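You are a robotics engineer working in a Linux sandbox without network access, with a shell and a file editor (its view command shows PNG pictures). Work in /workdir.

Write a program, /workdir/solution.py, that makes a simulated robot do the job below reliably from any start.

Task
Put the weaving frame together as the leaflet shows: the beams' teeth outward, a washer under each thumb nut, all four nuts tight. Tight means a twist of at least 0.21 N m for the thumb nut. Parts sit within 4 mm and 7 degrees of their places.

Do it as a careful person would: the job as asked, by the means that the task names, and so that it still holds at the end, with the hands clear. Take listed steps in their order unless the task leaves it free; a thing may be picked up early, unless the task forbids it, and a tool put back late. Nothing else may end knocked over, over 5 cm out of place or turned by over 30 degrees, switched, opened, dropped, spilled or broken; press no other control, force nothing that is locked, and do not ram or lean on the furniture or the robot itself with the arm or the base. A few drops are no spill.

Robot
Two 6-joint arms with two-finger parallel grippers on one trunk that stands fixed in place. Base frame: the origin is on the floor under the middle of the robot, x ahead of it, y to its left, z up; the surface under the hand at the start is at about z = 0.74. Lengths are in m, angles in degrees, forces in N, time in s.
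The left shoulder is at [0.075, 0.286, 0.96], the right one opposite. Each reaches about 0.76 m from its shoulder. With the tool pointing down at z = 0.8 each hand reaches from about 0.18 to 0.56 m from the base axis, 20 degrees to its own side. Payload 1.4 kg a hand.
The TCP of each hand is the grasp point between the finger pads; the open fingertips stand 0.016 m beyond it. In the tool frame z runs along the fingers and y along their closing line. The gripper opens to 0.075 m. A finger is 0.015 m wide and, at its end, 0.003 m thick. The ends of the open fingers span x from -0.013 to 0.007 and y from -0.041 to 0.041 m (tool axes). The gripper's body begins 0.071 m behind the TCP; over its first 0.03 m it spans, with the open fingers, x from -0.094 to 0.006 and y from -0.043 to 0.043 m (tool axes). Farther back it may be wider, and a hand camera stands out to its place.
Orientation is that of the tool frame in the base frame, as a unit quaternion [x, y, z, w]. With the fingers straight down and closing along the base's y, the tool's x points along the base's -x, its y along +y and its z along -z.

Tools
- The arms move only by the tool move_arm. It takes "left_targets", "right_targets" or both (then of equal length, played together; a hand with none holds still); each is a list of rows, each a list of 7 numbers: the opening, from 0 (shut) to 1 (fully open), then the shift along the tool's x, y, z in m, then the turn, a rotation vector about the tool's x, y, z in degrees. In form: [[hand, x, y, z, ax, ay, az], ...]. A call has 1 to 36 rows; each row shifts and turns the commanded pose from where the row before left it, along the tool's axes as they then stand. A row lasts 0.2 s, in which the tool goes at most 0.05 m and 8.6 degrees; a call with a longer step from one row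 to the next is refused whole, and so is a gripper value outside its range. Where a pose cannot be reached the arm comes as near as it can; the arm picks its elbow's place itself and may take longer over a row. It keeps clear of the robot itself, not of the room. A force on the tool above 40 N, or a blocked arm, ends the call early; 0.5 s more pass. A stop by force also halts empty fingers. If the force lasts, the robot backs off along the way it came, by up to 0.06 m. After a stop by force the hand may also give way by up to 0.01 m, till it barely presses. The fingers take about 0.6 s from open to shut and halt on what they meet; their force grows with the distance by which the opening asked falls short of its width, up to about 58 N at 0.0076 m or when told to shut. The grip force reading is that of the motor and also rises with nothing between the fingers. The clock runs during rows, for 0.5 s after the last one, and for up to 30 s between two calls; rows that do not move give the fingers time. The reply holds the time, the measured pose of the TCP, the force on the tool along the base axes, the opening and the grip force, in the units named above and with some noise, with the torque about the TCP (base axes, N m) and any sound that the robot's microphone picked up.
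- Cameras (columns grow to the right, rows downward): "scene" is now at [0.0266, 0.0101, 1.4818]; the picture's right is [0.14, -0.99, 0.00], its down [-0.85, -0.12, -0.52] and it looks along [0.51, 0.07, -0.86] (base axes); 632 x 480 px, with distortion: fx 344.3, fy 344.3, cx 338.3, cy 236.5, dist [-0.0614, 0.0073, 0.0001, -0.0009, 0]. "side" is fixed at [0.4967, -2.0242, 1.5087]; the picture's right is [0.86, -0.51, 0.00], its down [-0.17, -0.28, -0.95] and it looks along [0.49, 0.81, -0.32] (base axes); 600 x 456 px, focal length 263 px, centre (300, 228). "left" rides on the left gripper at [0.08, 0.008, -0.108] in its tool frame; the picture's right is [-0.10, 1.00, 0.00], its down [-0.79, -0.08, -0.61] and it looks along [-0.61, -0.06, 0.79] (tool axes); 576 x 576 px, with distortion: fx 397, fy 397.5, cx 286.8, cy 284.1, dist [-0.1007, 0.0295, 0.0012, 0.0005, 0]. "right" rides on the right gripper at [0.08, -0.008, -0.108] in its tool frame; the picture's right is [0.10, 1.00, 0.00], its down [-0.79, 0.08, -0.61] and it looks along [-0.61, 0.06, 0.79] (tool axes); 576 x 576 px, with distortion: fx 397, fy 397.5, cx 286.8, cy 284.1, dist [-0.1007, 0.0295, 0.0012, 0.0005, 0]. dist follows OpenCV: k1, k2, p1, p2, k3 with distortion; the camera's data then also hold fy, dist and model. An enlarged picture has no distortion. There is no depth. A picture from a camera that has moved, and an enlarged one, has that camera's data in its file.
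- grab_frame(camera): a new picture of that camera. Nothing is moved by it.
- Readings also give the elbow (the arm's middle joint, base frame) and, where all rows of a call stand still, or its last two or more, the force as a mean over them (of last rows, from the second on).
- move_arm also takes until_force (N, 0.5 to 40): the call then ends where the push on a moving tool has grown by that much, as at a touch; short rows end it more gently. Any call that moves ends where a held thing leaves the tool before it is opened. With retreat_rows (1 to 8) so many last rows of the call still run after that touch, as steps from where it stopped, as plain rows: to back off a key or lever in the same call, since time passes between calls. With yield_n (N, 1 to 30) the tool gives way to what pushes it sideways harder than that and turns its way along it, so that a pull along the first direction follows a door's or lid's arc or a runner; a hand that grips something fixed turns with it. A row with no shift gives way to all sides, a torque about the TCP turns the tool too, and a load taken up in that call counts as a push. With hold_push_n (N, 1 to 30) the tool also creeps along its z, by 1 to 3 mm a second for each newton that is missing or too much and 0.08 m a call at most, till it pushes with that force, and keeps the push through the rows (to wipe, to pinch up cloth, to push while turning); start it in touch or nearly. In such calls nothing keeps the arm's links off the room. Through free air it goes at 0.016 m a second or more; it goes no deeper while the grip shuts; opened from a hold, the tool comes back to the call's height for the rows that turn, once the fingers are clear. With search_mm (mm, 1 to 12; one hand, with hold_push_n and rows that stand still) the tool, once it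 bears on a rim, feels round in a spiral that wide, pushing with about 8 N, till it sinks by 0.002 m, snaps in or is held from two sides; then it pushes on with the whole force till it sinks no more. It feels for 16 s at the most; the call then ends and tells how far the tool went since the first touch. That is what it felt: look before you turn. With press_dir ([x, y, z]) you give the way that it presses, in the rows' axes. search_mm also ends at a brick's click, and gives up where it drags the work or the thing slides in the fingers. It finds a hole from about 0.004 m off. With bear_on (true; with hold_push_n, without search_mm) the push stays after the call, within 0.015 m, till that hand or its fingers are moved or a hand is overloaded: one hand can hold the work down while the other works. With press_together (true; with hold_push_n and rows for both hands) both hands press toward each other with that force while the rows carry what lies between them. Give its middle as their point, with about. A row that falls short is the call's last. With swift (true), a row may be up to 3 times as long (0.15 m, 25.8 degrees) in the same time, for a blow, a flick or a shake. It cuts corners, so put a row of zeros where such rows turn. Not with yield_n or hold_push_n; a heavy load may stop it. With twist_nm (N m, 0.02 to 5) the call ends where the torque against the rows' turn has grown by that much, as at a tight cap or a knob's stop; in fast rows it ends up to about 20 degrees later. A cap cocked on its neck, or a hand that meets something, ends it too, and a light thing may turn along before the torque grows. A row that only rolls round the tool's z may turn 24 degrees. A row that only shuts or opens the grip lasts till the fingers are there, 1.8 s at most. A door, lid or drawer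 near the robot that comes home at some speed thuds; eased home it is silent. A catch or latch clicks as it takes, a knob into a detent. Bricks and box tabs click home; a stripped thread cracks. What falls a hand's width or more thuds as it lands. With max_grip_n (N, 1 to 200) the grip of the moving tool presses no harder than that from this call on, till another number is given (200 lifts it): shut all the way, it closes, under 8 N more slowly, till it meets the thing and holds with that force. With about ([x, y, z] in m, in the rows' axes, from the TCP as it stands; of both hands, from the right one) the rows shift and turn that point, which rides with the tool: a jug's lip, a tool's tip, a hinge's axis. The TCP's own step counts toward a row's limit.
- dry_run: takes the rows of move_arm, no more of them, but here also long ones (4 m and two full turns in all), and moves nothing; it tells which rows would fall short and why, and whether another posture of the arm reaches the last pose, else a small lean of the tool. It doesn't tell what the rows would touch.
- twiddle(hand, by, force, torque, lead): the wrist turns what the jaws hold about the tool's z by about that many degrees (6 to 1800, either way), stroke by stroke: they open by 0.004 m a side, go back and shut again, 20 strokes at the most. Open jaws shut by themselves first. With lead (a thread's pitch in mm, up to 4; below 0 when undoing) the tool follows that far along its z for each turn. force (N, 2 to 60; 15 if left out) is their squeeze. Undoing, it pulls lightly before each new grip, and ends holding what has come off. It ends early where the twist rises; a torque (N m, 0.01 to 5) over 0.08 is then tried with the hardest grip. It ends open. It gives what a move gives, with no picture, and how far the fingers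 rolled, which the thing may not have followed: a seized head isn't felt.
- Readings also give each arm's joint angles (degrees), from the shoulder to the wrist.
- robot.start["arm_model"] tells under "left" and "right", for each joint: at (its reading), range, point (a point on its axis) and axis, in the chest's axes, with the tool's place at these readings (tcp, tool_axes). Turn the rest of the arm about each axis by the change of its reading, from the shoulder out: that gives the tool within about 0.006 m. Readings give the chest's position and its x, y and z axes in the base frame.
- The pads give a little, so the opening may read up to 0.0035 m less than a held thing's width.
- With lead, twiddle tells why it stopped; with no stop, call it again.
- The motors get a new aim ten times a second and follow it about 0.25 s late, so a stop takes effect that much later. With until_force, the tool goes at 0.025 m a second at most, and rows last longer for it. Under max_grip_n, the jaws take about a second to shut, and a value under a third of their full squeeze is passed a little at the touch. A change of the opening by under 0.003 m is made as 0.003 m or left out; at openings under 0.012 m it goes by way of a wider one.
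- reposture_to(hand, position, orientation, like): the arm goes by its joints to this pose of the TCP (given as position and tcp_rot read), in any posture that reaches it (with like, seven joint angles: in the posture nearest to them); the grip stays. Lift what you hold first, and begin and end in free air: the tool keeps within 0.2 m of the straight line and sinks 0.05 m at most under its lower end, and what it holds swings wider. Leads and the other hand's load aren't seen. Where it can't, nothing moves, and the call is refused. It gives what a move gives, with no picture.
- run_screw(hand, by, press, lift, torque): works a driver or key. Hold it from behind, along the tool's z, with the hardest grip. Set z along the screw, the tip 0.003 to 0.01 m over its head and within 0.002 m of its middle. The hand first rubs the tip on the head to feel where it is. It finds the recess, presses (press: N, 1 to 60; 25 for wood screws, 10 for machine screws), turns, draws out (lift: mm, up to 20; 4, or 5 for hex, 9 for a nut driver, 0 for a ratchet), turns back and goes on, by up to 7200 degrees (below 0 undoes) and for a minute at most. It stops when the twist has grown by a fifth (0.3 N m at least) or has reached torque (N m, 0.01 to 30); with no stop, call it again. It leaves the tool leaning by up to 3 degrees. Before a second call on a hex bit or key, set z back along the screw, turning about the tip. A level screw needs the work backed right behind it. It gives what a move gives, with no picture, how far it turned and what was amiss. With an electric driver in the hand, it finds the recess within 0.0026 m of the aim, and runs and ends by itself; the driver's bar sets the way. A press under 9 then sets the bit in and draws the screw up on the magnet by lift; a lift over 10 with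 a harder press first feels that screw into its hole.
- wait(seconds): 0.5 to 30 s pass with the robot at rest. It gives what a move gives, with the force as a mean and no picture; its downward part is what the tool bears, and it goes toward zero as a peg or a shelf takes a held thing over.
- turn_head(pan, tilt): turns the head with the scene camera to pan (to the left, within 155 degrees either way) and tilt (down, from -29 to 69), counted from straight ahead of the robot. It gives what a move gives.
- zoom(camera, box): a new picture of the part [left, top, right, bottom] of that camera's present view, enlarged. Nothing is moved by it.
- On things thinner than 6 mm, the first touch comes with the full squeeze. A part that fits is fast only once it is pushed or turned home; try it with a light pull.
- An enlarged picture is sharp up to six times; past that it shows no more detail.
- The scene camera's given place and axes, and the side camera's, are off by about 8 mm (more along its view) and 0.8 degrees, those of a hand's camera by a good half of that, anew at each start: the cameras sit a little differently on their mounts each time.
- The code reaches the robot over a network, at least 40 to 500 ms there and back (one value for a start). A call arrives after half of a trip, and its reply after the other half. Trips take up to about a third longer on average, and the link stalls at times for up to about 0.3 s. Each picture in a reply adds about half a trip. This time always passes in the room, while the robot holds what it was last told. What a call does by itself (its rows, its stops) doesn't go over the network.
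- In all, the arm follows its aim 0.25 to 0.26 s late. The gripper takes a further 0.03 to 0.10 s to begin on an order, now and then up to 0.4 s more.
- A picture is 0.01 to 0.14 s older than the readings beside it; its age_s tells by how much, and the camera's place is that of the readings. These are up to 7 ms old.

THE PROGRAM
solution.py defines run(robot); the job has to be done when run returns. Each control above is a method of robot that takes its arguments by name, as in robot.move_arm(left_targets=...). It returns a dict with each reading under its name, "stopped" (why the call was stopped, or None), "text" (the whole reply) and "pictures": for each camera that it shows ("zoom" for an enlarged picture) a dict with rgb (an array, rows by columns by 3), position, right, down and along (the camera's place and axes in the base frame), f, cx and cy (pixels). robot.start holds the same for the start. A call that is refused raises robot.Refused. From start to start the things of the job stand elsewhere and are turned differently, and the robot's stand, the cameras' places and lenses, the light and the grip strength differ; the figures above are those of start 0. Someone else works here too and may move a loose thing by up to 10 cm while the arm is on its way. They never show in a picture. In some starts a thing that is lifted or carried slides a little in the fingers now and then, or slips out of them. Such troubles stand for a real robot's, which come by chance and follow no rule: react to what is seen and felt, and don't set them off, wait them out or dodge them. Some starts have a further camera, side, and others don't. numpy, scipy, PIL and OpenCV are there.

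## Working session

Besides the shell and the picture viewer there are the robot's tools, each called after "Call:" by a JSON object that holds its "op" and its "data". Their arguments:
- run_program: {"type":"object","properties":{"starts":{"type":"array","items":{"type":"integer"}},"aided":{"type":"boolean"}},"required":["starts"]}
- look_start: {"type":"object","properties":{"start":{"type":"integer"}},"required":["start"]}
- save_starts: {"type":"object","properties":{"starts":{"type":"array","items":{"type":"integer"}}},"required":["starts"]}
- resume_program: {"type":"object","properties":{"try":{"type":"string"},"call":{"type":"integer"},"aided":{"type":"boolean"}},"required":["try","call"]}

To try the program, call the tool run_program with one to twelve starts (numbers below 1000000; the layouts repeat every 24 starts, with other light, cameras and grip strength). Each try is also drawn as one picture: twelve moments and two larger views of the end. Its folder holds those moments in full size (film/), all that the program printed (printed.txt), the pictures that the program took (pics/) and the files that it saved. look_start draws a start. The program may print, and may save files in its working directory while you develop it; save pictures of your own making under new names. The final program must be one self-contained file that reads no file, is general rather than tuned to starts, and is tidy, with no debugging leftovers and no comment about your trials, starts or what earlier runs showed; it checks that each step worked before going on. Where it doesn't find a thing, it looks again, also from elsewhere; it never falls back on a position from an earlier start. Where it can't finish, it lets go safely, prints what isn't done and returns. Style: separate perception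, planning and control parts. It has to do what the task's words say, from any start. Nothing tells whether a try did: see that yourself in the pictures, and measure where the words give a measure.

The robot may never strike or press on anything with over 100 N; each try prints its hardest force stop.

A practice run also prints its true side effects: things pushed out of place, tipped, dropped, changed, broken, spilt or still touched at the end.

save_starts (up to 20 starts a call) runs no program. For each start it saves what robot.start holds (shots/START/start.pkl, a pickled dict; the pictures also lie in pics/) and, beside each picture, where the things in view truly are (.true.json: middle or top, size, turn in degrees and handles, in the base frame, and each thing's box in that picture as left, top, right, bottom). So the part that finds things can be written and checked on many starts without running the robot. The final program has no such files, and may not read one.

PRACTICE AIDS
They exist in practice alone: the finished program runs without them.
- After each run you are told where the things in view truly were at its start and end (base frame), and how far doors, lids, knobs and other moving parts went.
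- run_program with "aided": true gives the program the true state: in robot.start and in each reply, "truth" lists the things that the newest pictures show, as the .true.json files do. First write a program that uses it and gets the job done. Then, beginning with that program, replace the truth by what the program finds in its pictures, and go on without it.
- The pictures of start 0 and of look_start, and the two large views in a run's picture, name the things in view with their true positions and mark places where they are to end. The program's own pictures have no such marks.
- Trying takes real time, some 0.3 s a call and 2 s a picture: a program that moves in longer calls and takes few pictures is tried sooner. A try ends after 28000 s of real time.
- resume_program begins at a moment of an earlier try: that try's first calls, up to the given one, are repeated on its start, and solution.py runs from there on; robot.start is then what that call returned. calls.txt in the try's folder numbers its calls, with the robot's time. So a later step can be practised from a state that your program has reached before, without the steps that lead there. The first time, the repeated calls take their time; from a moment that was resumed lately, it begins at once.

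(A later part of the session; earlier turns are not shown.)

```bash
cd /workdir; cat src/00_head.py src/10_geometry.py src/20_kit.py src/25_world.py
```

```text
"""Puts the weaving frame together: beams, washers, thumb nuts, heddle blocks, heddle bar, comb."""
import functools
import itertools
import math

import cv2
import numpy as np
from scipy.spatial import ConvexHull
from scipy.spatial.transform import Rotation
# ======================================================================================
# Geometry
# ======================================================================================
MM = 0.001
EX, EY, EZ = np.eye(3)


def unit(v):
    v = np.asarray(v, float)
    return v / np.maximum(np.linalg.norm(v, axis=-1, keepdims=True), 1e-12)


def rot(vector):
    """Rotation matrix of a rotation vector (radians)."""
    return cv2.Rodrigues(np.asarray(vector, float))[0]


def rot_vector(R):
    return Rotation.from_matrix(R).as_rotvec()


def frame(position=(0, 0, 0), R=None):
    T = np.eye(4)
    T[:3, 3] = position
    if R is not None:
        T[:3, :3] = R
    return T


def turn(axis, degrees):
    return frame(R=rot(unit(axis) * math.radians(degrees)))


def inverse(T):
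    return frame(-T[:3, :3].T @ T[:3, 3], T[:3, :3].T)


def apply(T, points):
    return np.asarray(points, float) @ T[:3, :3].T + T[:3, 3]


def shifted(T, shift):
    return frame(T[:3, 3] + shift, T[:3, :3])


def turned_about(T, point, vector):
    """The pose T turned about a point by a rotation vector, both given in T's parent frame."""
    R = rot(vector)
    return frame(point + R @ (T[:3, 3] - point), R @ T[:3, :3])


def nudged(T, step):
    """The pose T after a step: shift, then turn about its own origin, in the parent's axes."""
    return frame(T[:3, 3] + step[:3], rot(step[3:]) @ T[:3, :3])


def step_between(A, B):
    """The step that takes pose A to pose B."""
    return np.r_[B[:3, 3] - A[:3, 3], rot_vector(B[:3, :3] @ A[:3, :3].T)]


def gap(A, B):
    """Distance (m) and angle (degrees) between two poses."""
    step = step_between(A, B)
    return np.linalg.norm(step[:3]), math.degrees(np.linalg.norm(step[3:]))


def between(A, B, share):
    return nudged(A, step_between(A, B) * share)


def angle_between(u, v):
    return math.degrees(math.acos(np.clip(unit(u) @ unit(v), -1, 1)))


def aligning(u, v):
    """Rotation vector of the shortest turn that takes direction u to direction v."""
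    axis = np.cross(unit(u), unit(v))
    return unit(axis) * math.atan2(np.linalg.norm(axis), unit(u) @ unit(v))


def heading(v):
    return math.degrees(math.atan2(v[1], v[0]))


def wrapped(degrees, period=360.0):
    return (degrees + period / 2) % period - period / 2


def skew(v):
    return np.array([[0, -v[2], v[1]], [v[2], 0, -v[0]], [-v[1], v[0], 0]])


def rectangle(x0, x1, y0, y1):
    return np.array([[x0, y0], [x1, y0], [x1, y1], [x0, y1]], float)


def polygon(radius, corners, centre=(0, 0), phase=0.0):
    a = (np.arange(corners) + phase) * 2 * math.pi / corners
    return np.c_[np.cos(a), np.sin(a)] * radius + centre


class Solid:
    """A convex body, as its corners and the planes (normal, offset) that bound it."""

    def __init__(self, corners):
        self.corners = np.asarray(corners, float)
        planes = ConvexHull(self.corners).equations
        self.planes = planes[np.unique(np.round(planes, 6), axis=0, return_index=True)[1]]
        self.centre = (self.corners.min(0) + self.corners.max(0)) / 2
        self.radius = np.linalg.norm(self.corners - self.centre, axis=1).max()

    def distance(self, points):
        """Lower bound of each point's distance from the solid; negative inside."""
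        return (points @ self.planes[:, :3].T + self.planes[:, 3]).max(1)

    def blocks(self, points, eye, grow):
        """Which lines of sight from the points to the eye pass through the solid."""
        at_point = points @ self.planes[:, :3].T + self.planes[:, 3] - grow
        at_eye = self.planes[:, :3] @ eye + self.planes[:, 3] - grow
        fall = at_point - at_eye
        cross = at_point / np.where(np.abs(fall) < 1e-12, 1e-12, fall)
        enter = np.where(fall >= 0, cross, 0).max(1)
        leave = np.where(fall < 0, cross, 1).min(1)
        return np.maximum(enter, 0) < np.minimum(leave, 1)


class Shape:
    """A rigid shape: edges to be matched in pictures, and convex solids that hide and collide.

    Its builders take millimetres. An edge has two ends, the normals of its two faces, a weight,
    and a kind: a CREASE shows with either face, a ROUND one only on the outline.
    """
    CREASE, ROUND = 0, 1

    def __init__(self):
        self.solids, self._edges, self._teeth = [], [], []

    def edge(self, a, b, first, second, kind=CREASE, weight=1.0):
        if weight > 0:
            self._edges.append(np.r_[np.asarray(a) * MM, np.asarray(b) * MM, first, second, kind, weight])

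    def solid(self, corners):
        self.solids.append(Solid(np.asarray(corners, float) * MM))

    def prism(self, outline, z0, z1, axes=np.eye(3), kind=CREASE, weights=(1, 1, 1), solid=True):
        """An outline (anticlockwise) drawn out along z; weights are for its foot, side and top edges."""
        low = np.c_[outline, np.full(len(outline), z0)] @ axes.T
        high = np.c_[outline, np.full(len(outline), z1)] @ axes.T
        up = axes[:, 2]
        sides = unit(np.cross(np.roll(low, -1, 0) - low, up))
        for i in range(len(outline)):
            j = (i + 1) % len(outline)
            self.edge(low[i], low[j], sides[i], -up, weight=weights[0])
            self.edge(low[i], high[i], sides[i], sides[i - 1], kind, weights[1])
            self.edge(high[i], high[j], sides[i], up, weight=weights[2])
        if solid:
            self.solid(np.r_[low, high])

    def box(self, x0, x1, y0, y1, z0, z1, weights=(1, 1, 1)):
        self.prism(rectangle(x0, x1, y0, y1), z0, z1, weights=weights)

    def cylinder(self, radius, z0, z1, centre=(0, 0), axes=np.eye(3), weights=(1, 1, 1)):
        self.prism(polygon(radius, 36, centre), z0, z1, axes, self.ROUND, weights, solid=False)
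        outline = polygon(radius, 12, centre)
        self.solid(np.r_[np.c_[outline, np.full(12, z0)], np.c_[outline, np.full(12, z1)]] @ axes.T)

    def teeth(self, middles, half_width, *extent, weights):
        """A row of boxes along x. One is easily taken for another, so they only count in a close fit."""
        first = len(self._edges)
        for x in middles:
            self.box(x - half_width, x + half_width, *extent, weights)
        self._teeth += range(first, len(self._edges))

    def rim(self, outline, z, facing=1, weight=1.0):
        """The rim of a hole in a face that looks up or down."""
        points = np.c_[outline, np.full(len(outline), z)]
        for a, b in zip(points, np.roll(points, -1, 0)):
            self.edge(a, b, EZ * facing, EZ * facing, weight=weight)

    def finished(self):
        table = np.array(self._edges).reshape(-1, 14)
        self.a, self.b, self.first, self.second = (table[:, i:i + 3] for i in (0, 3, 6, 9))
        self.round, self.weight = table[:, 12] == self.ROUND, table[:, 13]
        self.distinct = ~np.isin(np.arange(len(table)), self._teeth)
        self.corners = np.concatenate([s.corners for s in self.solids])
        self.centre = (self.corners.min(0) + self.corners.max(0)) / 2
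        self.radius = np.linalg.norm(self.corners - self.centre, axis=1).max()
        return self

    def distance(self, points):
        return np.min([s.distance(points) for s in self.solids], axis=0)
# ======================================================================================
# The kit and the gripper: shapes, places in the finished frame, and ways to hold each part
# ======================================================================================
ALONG_X = np.array([[0, 0, 1.0], [1, 0, 0], [0, 1, 0]])   # an outline in (y, z), drawn out along x
DOWN = np.diag([-1.0, 1.0, -1.0])                         # fingers down, camera toward the robot
BOARD_HALF = np.array([0.1545, 0.4191])
BOARD_THICKNESS = 0.009
FINGER_END = np.array([[6.5, -16], [6, 16], [-4, 16], [-36, -16]])   # its inner face, tool x and z, mm


def at(x=0.0, y=0.0, z=0.0, yaw=0.0):
    """A pose from millimetres and degrees."""
    return frame(np.array([x, y, z]) * MM) @ turn(EZ, yaw)


def board_shape():
    s = Shape()
    s.box(-154.5, 154.5, -419.1, 419.1, -9, 0, (0.3, 0.3, 1))
    s.box(88, 132, -395, -175, 0, 16, (0.3, 1, 1))
    for y in (-200, -270):
        s.rim(rectangle(103.4, 116.6, y - 6.6, y + 6.6), 16)
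    s.box(31, 39, -382, -182.5, 0, 7.8, (0.3, 1, 1))
    for side in (-1, 1):
        s.box(side * 45 - 5, side * 45 + 5, 180, 297, 0, 10, (0.3, 1, 1))
        for y in (205, 275):
            s.box(side * 90 - 4, side * 90 + 4, y - 4, y + 4, 0, 10, (0, 0, 0))
        s.box(side * 78 - 4, side * 78 + 4, 334.5, 365.5, 0, 11, (0.3, 0.5, 0.5))
        for y in (336.7, 355.6):
            s.box(side * 78 - 4, side * 78 + 4, y, y + 7.7, 11, 19, (0, 0.5, 0.5))
    return s


def base_shape():
    s = Shape()
    half = [[-88, -130], [-62, -130], [-62, 24], [62, 24], [62, -130], [88, -130]]
    rest = [[88, 130], [62, 130], [62, 56], [-62, 56], [-62, 130], [-88, 130]]
    s.prism(np.array(half + rest, float), 0, 20, weights=(0.3, 1, 1), solid=False)
    s.box(-88, 88, 24, 56, 0, 20, (0, 0, 0))
    s.rim(rectangle(-15.6, 15.6, 35.5, 44.5), 20)
    for x in (-75, 75):
        s.box(x - 13, x + 13, -130, 130, 0, 20, (0, 0, 0))
        s.rim(rectangle(x - 6.45, x + 6.45, -36.45, -23.55), 20)
        for y in (-110, 110):
            s.cylinder(3, 20, 53, (x, y), weights=(0, 1, 0.3))
    return s


def beam_shape():
    s = Shape()
    s.box(-97.8, 97.8, -12.9, 12.9, 0, 16, (0.5, 1, 1))
    for x in (-75, 75):
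        s.rim(polygon(3.65, 24, (x, 0)), 16, weight=2)
    s.teeth(range(-56, 57, 8), 1.9, -22.8, -12, 8.4, 16, weights=(0.3, 0.3, 0.5))
    return s


def washer_shape():
    s = Shape()
    s.cylinder(11, 0, 4, weights=(0.7, 1, 1))
    s.rim(polygon(3.6, 24), 4)
    return s


def nut_shape():
    s = Shape()
    s.prism(polygon(15, 12), 5, 14, weights=(0.7, 0.3, 1))
    s.cylinder(8, 0, 5, weights=(0.5, 0.3, 0))
    s.rim(polygon(3.2, 24), 14, weight=2)
    return s


def block_shape():
    s = Shape()
    outline = [[-15, 12], [15, 12], [15, 46], [5.75, 46], [5.75, 32], [-5.75, 32], [-5.75, 46], [-15, 46]]
    s.prism(np.array(outline, float), -10, 10, ALONG_X, solid=False)
    s.box(-10, 10, -15, 15, 12, 32, (0, 0, 0))
    s.box(-10, 10, -15, -5.75, 12, 46, (0, 0, 0))
    s.box(-10, 10, 5.75, 15, 12, 46, (0, 0, 0))
    s.box(-5.9, 5.9, -5.9, 5.9, 0, 13, (0.3, 1, 0))
    return s


def bar_shape():
    s = Shape()
    s.cylinder(10.7, -63, 63, axes=ALONG_X, weights=(1, 0.6, 1))
    s.cylinder(5, -94, 94, axes=ALONG_X)
    return s


def comb_shape():
    s = Shape()
    s.box(-15, 15, -3.7, 3.7, 0, 42, (0.3, 1, 0))
    s.box(-25.5, 25.5, -3.7, 3.7, 41, 51)
    s.teeth(range(-16, 17, 8), 1.65, -2.8, 2.8, 50, 74, weights=(0, 0.5, 0.5))
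    for x in (-24, 24):
        s.box(x - 1.65, x + 1.65, -2.8, 2.8, 50, 74, (0, 0.5, 0.5))
    return s


@functools.lru_cache(maxsize=None)
def gripper_shape(opening_mm):
    """The hand in the tool frame: the ends of both fingers first, then the rest."""
    s = Shape()
    inner = opening_mm / 2
    sections = [(16, -4, 6, 2.6), (-16, -36, 6.5, 6.5), (-60, -88, 7, 20)]   # z, x from, x to, thickness
    for pair in (sections[:2], sections[1:]):
        for side in (-1, 1):
            s.solid([[x, side * (inner + y), z] for z, *xs, thick in pair for x in xs for y in (0, thick)])
    reach = max(inner + 22, 50)
    s.box(-95, 9, -reach, reach, -110, -60, (0, 0, 0))
    s.cylinder(40, -205, -110, (-44, 0), weights=(0, 0, 0))
    return s.finished()


def pinch(point, width, tilts, closing=EY, pad=None, bite=None):
    """Grasps (tool pose in the part's frame, width) about a point of the part, tilted about the closing line.

    The point comes to a given spot of the pads, or to their middle at `bite` above their lowest corner.
    """
    grasps = []
    for tilt in tilts:
        lean = turn(EY, -tilt)
        spot = pad
        if bite is not None:
            outline = apply(lean, np.insert(FINGER_END, 1, 0, axis=1))[:, [0, 2]]
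            level = outline[:, 1].max() - bite
            cuts = [a + (b - a) * (level - a[1]) / (b[1] - a[1]) for a, b in zip(outline, np.roll(outline, -1, 0))
                    if (a[1] > level) != (b[1] > level)]
            spot = apply(inverse(lean), np.insert(np.mean(cuts, 0), 1, 0))[[0, 2]]
        axes = frame(np.array(point) * MM, np.c_[np.cross(closing, -EZ), closing, -EZ])
        grasps.append((axes @ lean @ at(-spot[0], 0, -spot[1]), width * MM))
    return grasps


class Kind:
    """What all parts of one sort have in common.

    Colours are ranges of log(red/green), log(blue/green) and log(green), with the board's colour as white:
    its own colour first, then what it looks like with a sheen.
    """

    def __init__(self, name, shape, colours=(), spins=(np.eye(4),), rests=(np.eye(4),), grasps=(), holders=(),
                 places=(), entries=(0,), axis=None, keys=((0, 0, 0),), contrast=0.6):
        self.name, self.shape = name, shape.finished()
        self.colours = np.array(colours, float).reshape(-1, 3, 2)
        self.contrast = contrast       # the share of its edges that a picture usually shows
        self.spins = np.array(spins)   # turns that leave it looking the same
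        self.axis = axis               # of a round part
        self.rests = rests             # how it can lie on a flat top at z = 0
        self.holders = holders         # where the board has a seat for it, in the board's frame
        self.places = places           # where it belongs, in the base's frame
        self.entries = np.array(entries) * MM   # how far above its place it meets a stud, a step or a socket
        self.keys = np.array(keys) * MM   # its points that have to meet the studs or sockets
        self.grasps = np.array([pose for pose, _ in grasps])
        self.widths = np.array([width for _, width in grasps])

    def nearest(self, pose, like):
        """Of the poses that look the same as `pose`, the one nearest to `like`."""
        if self.axis is not None:
            axis, other = pose[:3, :3] @ self.axis, like[:3, :3] @ self.axis
            if self.axis @ EZ == 0 and axis @ other < 0:
                axis = -axis
            return frame(pose[:3, 3], rot(aligning(other, axis)) @ like[:3, :3])
        poses = pose @ self.spins
        return poses[np.einsum("nij,ij->n", poses[:, :3, :3], like[:3, :3]).argmax()]


def about(axis, step):
    return [turn(axis, angle) for angle in range(0, 360, step)]


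LEANS = (-20, -10, 0, 10, 20, 28, 35, 42)
ALL_ROUND = [lean + quarter * 90 for quarter in range(-2, 2) for lean in (0, 12, 24, 35, 45, 55, 66, 78)]
STUDS = [(75, 110), (75, -110), (-75, 110), (-75, -110)]
BOARD = Kind("board", board_shape())
BASE = Kind("base", base_shape(), [0.04, 0.22, -0.32, -0.05, -1.2, 0.1], holders=[at(10)], contrast=0.82)
BEAM = Kind("beam", beam_shape(), [0.24, 0.65, -0.6, -0.04, -1.9, 0],
            holders=[at(0, 205, 10), at(0, 275, 10)], places=[at(0, -110, 20), at(0, 110, 20, 180)],
            contrast=0.85, entries=(34, 16), keys=[(75, 0, 0), (-75, 0, 0)],
            grasps=[g for side in (1, -1) for g in pinch((0, -5, 10), 35.7, LEANS, EY * side, bite=8)])
WASHER = Kind("washer", washer_shape(), [-0.2, 0.05, 0.1, 0.36, -2.2, -0.5], about(EZ, 15), axis=EZ,
              holders=[at(35, y, 7.8) for y in (-200, -255, -310, -365)], places=[at(x, y, 36) for x, y in STUDS],
              contrast=0.82, entries=(18,), grasps=pinch((0, 0, 3), 22, LEANS[1:-1], bite=2.3))
NUT = Kind("nut", nut_shape(),
           [-0.2, 0.35, -1.6, -0.34, -1.6, 0.6] + [-0.3, 0, -0.5, -0.14, 0, 0.6] + [-0.3, -0.06, 0.16, 0.4, 0, 0.6],
           about(EZ, 30), axis=EZ,
           places=[at(x, y, 40) for x, y in STUDS], entries=(14,),
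           grasps=[(turn(EZ, 15) @ pose, width) for pose, width in pinch((0, 0, 9.5), 29, LEANS, bite=6.5)])
BLOCK = Kind("block", block_shape(),
             [-2, -0.48, 0, 0.4, -2, 0.3] + [-0.6, -0.28, 0.18, 0.35, -0.25, 0.3], about(EZ, 180),
             rests=[at(), at(z=10) @ turn(EY, 90), at(z=15) @ turn(EX, 90), at(z=46) @ turn(EX, 180)],
             holders=[at(110, -200, 4), at(110, -270, 4)], places=[at(75, -30, 8), at(-75, -30, 8)], entries=(12,),
             grasps=pinch((0, 0, 28), 30, ALL_ROUND, pad=(1, 10)) + pinch((0, 0, 26), 20, ALL_ROUND, EX, pad=(1, 10)))
BAR = Kind("bar", bar_shape(), [0.13, 0.5, -0.3, 0.1, -2.3, -0.45],
           [a @ b for a in about(EX, 15) for b in about(EZ, 180)], axis=EX, rests=[at(z=11)],
           holders=[at(0, 350, 16)], places=[at(0, -30, 45)], entries=(14,), keys=[(75, 0, 0), (-75, 0, 0)],
           grasps=pinch((0, 0, 0), 22, LEANS, bite=7))
COMB = Kind("comb", comb_shape(), [0.5, 2, -0.1, 0.4, -2.6, -0.3], about(EZ, 180),
            rests=[at(z=3.7) @ turn(EX, 90)], holders=[at(110, -360, 3)], places=[at(0, 40, 7)],
            entries=(13,), keys=[(15, 0, 0), (-15, 0, 0)],
            grasps=pinch((0, 0, 46), 7.4, LEANS, pad=(0, 8)) + [
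                g for pad in ((1, 10), (4, 14.2), (-2.5, 14.2))
                for g in pinch((0, 0, 46), 51, ALL_ROUND[5:-4], EX, pad=pad)])
STEPS = (BEAM, WASHER, NUT, BLOCK, BAR, COMB)   # in the leaflet's order
# ======================================================================================
# What is known of the bench: bodies and the height of everything
# ======================================================================================
BOARD_TOP = 0.749
BENCH_TOP = BOARD_TOP - BOARD_THICKNESS


def spread_of(shift_mm, turn_degrees):
    """The covariance of a pose from standard deviations, one for all axes or one for each."""
    return np.diag(np.r_[np.broadcast_to(shift_mm, 3) * MM, np.radians(np.broadcast_to(turn_degrees, 3))] ** 2)


def lying_spread(shift_mm, yaw_degrees):
    """The covariance of a pose that is known to lie flat at a known height."""
    return spread_of((shift_mm, shift_mm, 0.05), (0.03, 0.03, yaw_degrees))


class Body:
    """One real thing. It lies loose, or a carrier (an arm, the base) has it at a pose in its own frame."""

    def __init__(self, kind, pose, level=True):
        self.kind, self.carrier, self.local, self.level = kind, None, pose, level
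        self.spread = lying_spread(1, 1.5) if level else spread_of(1.5, 4)
        self.place = None   # which of its kind's places it fills

    @property
    def pose(self):
        return self.local if self.carrier is None else self.carrier.pose @ self.local

    @property
    def middle(self):
        return apply(self.pose, self.kind.shape.centre)

    def put(self, pose, carrier=None):
        self.carrier, self.local = carrier, pose if carrier is None else inverse(carrier.pose) @ pose


class Terrain:
    """A map of the heights over the bench."""
    CELL = 1.5 * MM
    CORNER, SIZE = np.array([-0.05, -0.95]), (800, 1300)

    def __init__(self, heights=None):
        self.heights = np.full(self.SIZE, BENCH_TOP, np.float32) if heights is None else heights

    @classmethod
    def columns(cls, shape, T):
        """For each solid of a shape: the cells that it covers, and its lowest and highest points there."""
        for solid in shape.solids:
            corners = (apply(T, solid.corners)[:, :2] - cls.CORNER) / cls.CELL
            low, high = np.maximum(corners.min(0), 0), np.minimum(corners.max(0) + 1, cls.SIZE)
            cells = np.mgrid[int(low[0]):max(int(high[0]), 0), int(low[1]):max(int(high[1]), 0)].reshape(2, -1).T
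            normals = solid.planes[:, :3] @ T[:3, :3].T
            rise = np.where(np.abs(normals[:, 2]) < 1e-6, 1e-6, normals[:, 2])
            z = (normals @ T[:3, 3] - solid.planes[:, 3] - (cells * cls.CELL + cls.CORNER) @ normals[:, :2].T) / rise
            bottom, top = z[:, rise < 0].max(1), z[:, rise > 0].min(1)
            yield cells[bottom < top], bottom[bottom < top], top[bottom < top]

    @classmethod
    def underside(cls, shape, T):
        return np.concatenate([np.c_[cells * cls.CELL + cls.CORNER, bottom] for cells, bottom, _ in cls.columns(shape, T)])

    def with_bodies(self, bodies):
        heights = self.heights.copy()
        for body in bodies:
            for cells, _, top in self.columns(body.kind.shape, body.pose):
                heights[tuple(cells.T)] = np.maximum(heights[tuple(cells.T)], top)
        return Terrain(heights)

    def grown(self, margin):
        """The map with everything wider by a margin, or narrower if that is negative."""
        size = 2 * int(round(abs(margin) / self.CELL)) + 1
        kernel = cv2.getStructuringElement(cv2.MORPH_ELLIPSE, (size, size))
        return Terrain((cv2.dilate if margin > 0 else cv2.erode)(self.heights, kernel))

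    def height(self, points):
        cells = np.round((points[..., :2] - self.CORNER) / self.CELL).astype(int)
        return self.heights[np.clip(cells[..., 0], 0, self.SIZE[0] - 1), np.clip(cells[..., 1], 0, self.SIZE[1] - 1)]

    def clearance(self, points):
        """How far the lowest of some points (..., n, 3) stays above the map."""
        return (points[..., 2] - self.height(points)).min(-1)


class Scene:
    """The board, the base and the parts as last seen, and what else stands on the bench."""

    def __init__(self):
        self.board = self.base = None
        self.parts = []
        self.surroundings = Terrain()

    def loose(self, kind=None):
        return [p for p in self.parts if p.carrier is None and kind in (None, p.kind)]

    def seated(self, kind=None):
        return [p for p in self.parts if p.place is not None and kind in (None, p.kind)]

    def vacant(self, kind):
        return [i for i in range(len(kind.places)) if all(p.place != i for p in self.seated(kind))]

    def place_pose(self, kind, place):
        return self.base.pose @ kind.places[place]

    def terrain(self, without=()):
        bodies = [self.board, self.base] + self.loose() + self.seated()
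        return self.surroundings.with_bodies([b for b in bodies if b is not None and b not in without])


def offset_from(kind, pose, goal):
    """How far a part is from a goal: its key points' largest distance sideways, their heights, its angle."""
    goal = kind.nearest(goal, pose)
    apart = apply(pose, kind.keys) - apply(goal, kind.keys)
    return np.linalg.norm(apart[:, :2], axis=1).max(), apart[:, 2], gap(pose, goal)[1]
```

```bash
cd /workdir; cat src/30_vision.py
```

```text
# ======================================================================================
# Perception: pictures, and fitting the edges of shapes to them
# ======================================================================================
class Picture:
    """A picture with its lens. Camera axes: x to the right, y down, z along the view."""

    def __init__(self, data):
        self.rgb = np.asarray(data["rgb"], np.uint8)
        self.smooth = cv2.GaussianBlur(self.rgb.astype(np.float32), (0, 0), 0.7)
        self.height, self.width = self.rgb.shape[:2]
        self.focal = np.array([data["f"], data.get("fy") or data["f"]], float)
        self.centre = np.array([data["cx"], data["cy"]], float)
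        self.dist = np.zeros(5) if data.get("dist") is None else np.array(data["dist"], float)
        self.white = np.array([220.0, 195, 150])
        axes = np.c_[data["right"], data["down"], data["along"]]
        self.read_pose = frame(data["position"], Rotation.from_matrix(axes).as_matrix())

    def project(self, points):
        """Pixels of points given in camera axes."""
        x, y = np.clip(points[:, :2] / np.maximum(points[:, 2:], 1e-3), -1.8, 1.8).T
        k1, k2, p1, p2, k3 = self.dist
        r2 = x * x + y * y
        radial = 1 + r2 * (k1 + r2 * (k2 + r2 * k3))
        bent = np.c_[x * radial + 2 * p1 * x * y + p2 * (r2 + 2 * x * x),
                     y * radial + p1 * (r2 + 2 * y * y) + 2 * p2 * x * y]
        return bent * self.focal + self.centre

    def rays(self, pixels):
        """Lines of sight of pixels, in camera axes, with z = 1."""
        pixels = np.atleast_2d(pixels).astype(float)
        rays = np.c_[(pixels - self.centre) / self.focal, np.ones(len(pixels))]
        for _ in range(8):
            rays[:, :2] += (pixels - self.project(rays)) / self.focal
        return rays

    def holds(self, pixels, border=3):
        return ((pixels >= border) & (pixels <= [self.width - 1 - border, self.height - 1 - border])).all(1)

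    def may_show(self, shape, T):
        """Whether any of a shape, at pose T in camera axes, can be in the picture."""
        centre = apply(T, shape.centre)
        half = np.maximum(self.centre, [self.width, self.height] - self.centre) / self.focal * 1.2
        return bool(np.all(np.abs(centre[:2]) - half * centre[2] < shape.radius * np.hypot(1, half)))

    def colours(self, pixels):
        """Colours at an array of pixels (..., 2)."""
        grid = pixels.reshape(len(pixels), -1, 2).astype(np.float32)
        found = cv2.remap(self.smooth, grid, None, cv2.INTER_LINEAR, borderMode=cv2.BORDER_REPLICATE)
        return found.reshape(pixels.shape[:-1] + (3,))

    def meets(self, camera, pixels, height):
        """Where the lines of sight of pixels meet a level plane."""
        rays = self.rays(pixels) @ camera[:3, :3].T
        return camera[:3, 3] + rays * ((height - camera[2, 3]) / np.minimum(rays[:, 2:], -0.05))

    def likeness(self, colours, palette):
        """How well colours (..., 3) suit a part's palette, from 0 to 1; `white` is the board's colour here."""
        red, green, blue = np.moveaxis(np.log((colours + 3) / (self.white + 3), dtype=np.float32), -1, 0)
        best = 0
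        for ranges in palette:
            inside = [np.minimum(value - low, high - value) / blur
                      for value, (low, high), blur in zip((red - green, blue - green, green), ranges, (0.05, 0.05, 0.15))]
            best = np.maximum(best, np.clip(np.min(inside, 0) + 0.7, 0, 1))
        return best

    def shows(self, camera, points):
        """Colours at points of the room (..., 3); black outside the picture."""
        seen = apply(inverse(camera), points.reshape(-1, 3))
        pixels = self.project(seen)
        inside = (self.holds(pixels, 0) & (seen[:, 2] > 0)).reshape(points.shape[:-1] + (1,))
        return self.colours(pixels.reshape(points.shape[:-1] + (2,))) * inside


def mosaic(tiles):
    """Joins enlarged pictures of one view into one picture."""
    focal = float(np.median([tile["f"] for tile in tiles]))
    spans = [(np.array([[0, 0], tile["rgb"].shape[1::-1]]) - [tile["cx"], tile["cy"]]) * focal / tile["f"]
             for tile in tiles]
    low = np.min([span[0] for span in spans], 0)
    size = tuple(int(n) for n in np.max([span[1] for span in spans], 0) - low)
    total, weight = np.zeros(size[::-1] + (3,), np.float32), np.zeros(size[::-1], np.float32)
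    for tile, span in zip(tiles, spans):
        warp = np.c_[np.eye(2) * focal / tile["f"], span[0] - low]
        inward = cv2.distanceTransform(np.pad(np.ones(tile["rgb"].shape[:2], np.uint8)[2:-2, 2:-2], 2), cv2.DIST_C, 3)
        share = cv2.warpAffine(inward, warp, size)
        total += cv2.warpAffine(tile["rgb"], warp, size, flags=cv2.INTER_CUBIC) * share[..., None]
        weight += share
    rgb = total / np.maximum(weight, 1e-6)[..., None]
    return Picture(dict(tiles[0], rgb=rgb.round(), f=focal, cx=-low[0], cy=-low[1]))


def hidden(points, scenery):
    """Which points (camera axes) the scenery hides: a list of (shape, pose in camera axes, growth)."""
    lost = np.zeros(len(points), bool)
    rays, ranges = unit(points), np.linalg.norm(points, axis=1)

    def passing(index, centre, radius):
        along = np.clip(rays[index] @ centre, 0, ranges[index])
        return index[np.linalg.norm(rays[index] * along[:, None] - centre, axis=1) < radius]

    for shape, T, grow in scenery:
        near = passing(np.flatnonzero(~lost), apply(T, shape.centre), shape.radius + 2 * abs(grow))
        if len(near):
            back = inverse(T)
            for solid in shape.solids:
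                index = passing(near, apply(T, solid.centre), solid.radius + 2 * abs(grow))
                if len(index):
                    lost[index] |= solid.blocks(apply(back, points[index]), back[:3, 3], grow)
    return lost


class Trace:
    """Points on the visible edges of a shape in one picture, and the picture's edges near them."""
    CHOICES = 3
    MODEL_ERROR = 0.17 * MM

    def __init__(self, picture, shape, T, scenery, spacing=5.0):
        """T is the shape's pose in camera axes."""
        self.picture = picture
        eye = inverse(T)[:3, 3]
        sight = unit(eye - (shape.a + shape.b) / 2)
        first, second = (sight * shape.first).sum(1), (sight * shape.second).sum(1)
        outline = (first > 0) != (second > 0)
        shown = np.flatnonzero(np.where(shape.round, outline, np.maximum(first, second) > 0.05))
        a, b = apply(T, shape.a[shown]), apply(T, shape.b[shown])
        length = np.linalg.norm(picture.project(a) - picture.project(b), axis=1)
        length[np.maximum(a[:, 2], b[:, 2]) < 0.02] = 0
        marks = np.r_[0, np.cumsum(np.minimum(length, 4000))]
        stations = np.arange(spacing / 2, marks[-1], spacing)
        which = np.searchsorted(marks, stations) - 1
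        edge = shown[which]
        share = (stations - marks[which]) / (marks[which + 1] - marks[which])
        run = shape.b[edge] - shape.a[edge]
        local = shape.a[edge] + run * share[:, None]
        seen = apply(T, local)
        keep = np.flatnonzero(picture.holds(picture.project(seen)) & (seen[:, 2] > 0.02))
        keep = keep[~hidden(seen[keep], scenery)]
        self.edge, self.share, self.local = edge[keep], share[keep], local[keep]
        self.weight, self.outline, self.distinct = shape.weight[self.edge], outline[self.edge], shape.distinct[self.edge]
        self.pixels = picture.project(seen[keep])
        along = unit(picture.project(apply(T, self.local + unit(run[keep]) * 1e-4)) - self.pixels)
        self.normals = np.c_[along[:, 1], -along[:, 0]]
        outward = (shape.first + shape.second)[self.edge]
        out = picture.project(apply(T, self.local + outward * 1e-4)) - self.pixels
        self.normals *= np.where((out * self.normals).sum(1) < 0, -1, 1)[:, None]

    def __len__(self):
        return len(self.local)

    def beside(self, distance):
        """Pixels at a distance outside the shape's outline, or inside if that is negative."""
        return (self.pixels + self.normals * distance)[self.outline]

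    def search(self, reach):
        """Finds the strongest edges within reach (pixels) to either side of each point."""
        reach = int(math.ceil(reach))
        offsets = np.arange(-reach - 2, reach + 3)
        line = self.pixels[:, None] + self.normals[:, None] * offsets[:, None]
        along = self.normals[:, None, ::-1] * [1.5, -1.5]
        strips = [self.picture.colours(line + along * k) for k in (-1, 0, 1)]
        profile = sum(strips) / 3
        slope = np.linalg.norm(profile[:, 2:] - profile[:, :-2], axis=2) / 2
        askew = np.linalg.norm(strips[2] - strips[0], axis=2)[:, 2:-2] / 3
        before, here, after = slope[:, :-2], slope[:, 1:-1], slope[:, 2:]
        peak = (here >= before) & (here > after) & (here > 3) & (askew < 0.6 * here) & self.picture.holds(
            line[:, 2:-2].reshape(-1, 2), 2).reshape(here.shape)
        place = offsets[2:-2] + 0.5 * (before - after) / np.minimum(before - 2 * here + after, -1e-6)
        strength = np.where(peak, here, 0)
        best = np.argsort(-strength, axis=1)[:, :self.CHOICES]
        self.strength = np.take_along_axis(strength, best, 1)
        self.places = np.take_along_axis(place, best, 1) + (self.pixels * self.normals).sum(1)[:, None]

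    def equations(self, T, tolerance):
        """Misfits (pixels) at pose T, their weights, and their slopes for shifts in camera axes."""
        seen = apply(T, self.local)
        misfits = (self.picture.project(seen) * self.normals).sum(1)[:, None] - self.places
        allowed = np.hypot(tolerance, self.MODEL_ERROR * self.picture.focal[0] / seen[:, 2:])
        trust = self.strength / (self.strength + 8) / (1 + (misfits / allowed) ** 2) ** 2
        pick = trust.argmax(1)[:, None]
        misfit, trust = np.take_along_axis(misfits, pick, 1)[:, 0], np.take_along_axis(trust, pick, 1)[:, 0]
        scale = self.normals * self.picture.focal / seen[:, 2:]
        slope = np.c_[scale, -(scale * seen[:, :2]).sum(1) / seen[:, 2]]
        return misfit, trust * self.weight * (self.distinct | (tolerance < 1)), slope, seen


class Relief:
    """How strongly a picture shows edges of each direction, blurred so that a rough outline finds them."""
    DIRECTIONS = 8

    def __init__(self, picture, step):
        """Step is the size of its cells, in pixels."""
        self.step = step
        size = (picture.width // step, picture.height // step)
        self.small = cv2.resize(picture.smooth[:size[1] * step, :size[0] * step], size, interpolation=cv2.INTER_AREA)
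        dx, dy = cv2.Sobel(self.small, -1, 1, 0) / 8, cv2.Sobel(self.small, -1, 0, 1) / 8
        angles = np.arange(self.DIRECTIONS) * math.pi / self.DIRECTIONS
        across = np.array([np.linalg.norm(dx * math.cos(a) + dy * math.sin(a), axis=2) for a in angles])
        edges = np.maximum(across - np.roll(across, self.DIRECTIONS // 2, 0), 0)
        self.maps = np.array([cv2.GaussianBlur(e / (e + 10), (0, 0), 0.8) for e in edges])

    def sums(self, maps, layers, pixels, weights, shifts):
        """The weighted mean of the maps over some points, for each shift (in cells) of those."""
        cells = np.round((pixels + 0.5) / self.step - 0.5).astype(np.int32)
        x = np.clip(cells[:, :1] + shifts[:, 0], 0, maps.shape[2] - 1)
        y = np.clip(cells[:, 1:] + shifts[:, 1], 0, maps.shape[1] - 1)
        return weights @ maps[layers[:, None], y, x] / max(weights.sum(), 1e-9)

    def match(self, traces, shifts):
        pixels, normals, weights = (np.concatenate([getattr(t, name) for t in traces])
                                    for name in ("pixels", "normals", "weight"))
        layers = np.round(np.arctan2(normals[:, 1], normals[:, 0]) * self.DIRECTIONS / math.pi).astype(int)
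        return self.sums(self.maps, layers % self.DIRECTIONS, pixels, weights.astype(np.float32), shifts)


def shifts_within(span, step=1):
    line = np.arange(-(int(span) // step) * step, int(span) + 1, step, dtype=np.int32)
    return np.stack(np.meshgrid(line, line), -1).reshape(-1, 2)


def rounds(doubt):
    """The (reach, tolerance) in pixels of each round of a fit that may start off by so many pixels."""
    reach = min(max(doubt, 6.0), 36.0)
    return [(r, r / 2.4) for r in reach / 2.0 ** np.arange(4) if r > 4.4] + [(3, 0.9)]


class Unknown:
    """A pose to be fitted, with what is known of it before, and the shapes that move with it."""

    def __init__(self, pose, spread=None, pieces=()):
        self.prior, self.pose, self.spread, self.pieces = pose, pose, spread, list(pieces)
        self.stiffness = np.eye(6) * 1e12 if spread is None else np.linalg.inv(spread)
        self.count = self.support = 0.0   # of its edge points: how many are in view, how well they match
        self.presence = 0.0               # the like for its outline, which shows in any light: about 1 if it is there
        self.rim = np.zeros((0, 2))       # pixels just inside its outline


class Fit:
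    """Fits the pose of a camera's carrier, and of the things that it sees, to the edges in a picture."""
    WORTH = 0.25   # of one edge point, per square pixel: neighbours err alike
    BLUR = 0.6     # pixels by which a whole outline may seem swollen or shrunk

    def __init__(self, picture, viewer, mount, things, screens=(), spacing=5.0):
        """Screens are shapes that only hide: (shape, pose in camera axes, growth)."""
        self.picture, self.viewer, self.mount, self.spacing = picture, viewer, mount, spacing
        self.things, self.screens = list(things), list(screens)

    def traces(self, spacing=None):
        back = inverse(self.viewer.pose @ self.mount)
        pieces = [(i, shape, local, back @ thing.pose @ local)
                  for i, thing in enumerate(self.things) for shape, local in thing.pieces]
        scenery = self.screens + [(shape, T, -0.1 * MM) for _, shape, _, T in pieces]
        found = [(i, local, Trace(self.picture, shape, T, scenery, spacing or self.spacing))
                 for i, shape, local, T in pieces if self.picture.may_show(shape, T)]
        return [item for item in found if len(item[2])]

    def run(self, schedule):
        unknowns = [self.viewer] + self.things
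        for reach, tolerance in schedule:
            traces = self.traces()
            for _, _, trace in traces:
                trace.search(reach)
            for _ in range(5):
                H, g = self.normal_equations(traces, tolerance)
                for unknown, step in zip(unknowns, np.linalg.solve(H, -g).reshape(-1, 6)):
                    unknown.pose = nudged(unknown.pose, step)
        spread = np.linalg.inv(H)
        for i, unknown in enumerate(unknowns):
            unknown.spread = spread[6 * i:6 * i + 6, 6 * i:6 * i + 6]
        for i, thing in enumerate(self.things):
            thing.rim = np.concatenate([np.zeros((0, 2))] + [trace.beside(-2.5) for j, _, trace in traces if j == i])
        self.viewer.count = sum(thing.count for thing in self.things)
        self.viewer.support = sum(thing.count * thing.support for thing in self.things) / max(self.viewer.count, 1e-9)
        return self

    def normal_equations(self, traces, tolerance):
        unknowns = [self.viewer] + self.things
        H, g = np.zeros((6 * len(unknowns),) * 2), np.zeros(6 * len(unknowns))
        for i, unknown in enumerate(unknowns):
            H[6 * i:6 * i + 6, 6 * i:6 * i + 6] = unknown.stiffness
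            g[6 * i:6 * i + 6] = unknown.stiffness @ step_between(unknown.prior, unknown.pose)
        camera = self.viewer.pose @ self.mount
        counts, matched = np.zeros((2, len(self.things), 2))
        for i, local, trace in traces:
            pose = self.things[i].pose
            misfit, weight, slope, seen = trace.equations(inverse(camera) @ pose @ local, tolerance)
            slope, points = slope @ camera[:3, :3].T, apply(camera, seen)
            J = np.c_[-slope, np.cross(slope, points - self.viewer.pose[:3, 3]),
                      slope, np.cross(points - pose[:3, 3], slope)]
            index = np.r_[0:6, 6 * i + 6:6 * i + 12]
            worth = self.WORTH * weight
            swelling = worth * trace.outline / math.sqrt(worth @ trace.outline + self.BLUR ** -2)
            H[np.ix_(index, index)] += J.T @ (J * worth[:, None]) - np.outer(swelling @ J, swelling @ J)
            g[index] += J.T @ (misfit * worth) - (swelling @ J) * (swelling @ misfit)
            emphasis = np.c_[np.ones(len(trace)), np.where(trace.outline, 1, 0.25)]
            counts[i] += trace.weight @ emphasis
            matched[i] += weight @ emphasis
        for thing, count, match in zip(self.things, counts, matched):
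            thing.count, thing.support = count[0], match[0] / max(count[0], 1e-9)
            thing.presence = match[1] / max(count[1], 8) / 0.65
        return H, g

    def sweep(self, span):
        """Likely poses of the viewer when the picture may be off by up to span pixels, best first."""
        relief, shifts = Relief(self.picture, 4), shifts_within(span / 4)
        start, found = self.viewer.pose, []
        for roll, advance in itertools.product((-6, -4, -2, 0, 2, 4, 6), (-14, 0, 14)):
            camera = start @ self.mount @ at(z=advance, yaw=roll)
            self.viewer.pose = camera @ inverse(self.mount)
            traces = [trace for _, _, trace in self.traces(12)]
            if traces:
                scores = relief.match(traces, shifts)
                x, y = shifts[scores.argmax()] * relief.step / self.picture.focal
                found.append((scores.max(), camera @ frame(R=rot([y, -x, 0])) @ inverse(self.mount)))
        self.viewer.pose = start
        return [pose for _, pose in sorted(found, key=lambda item: -item[0])]
```

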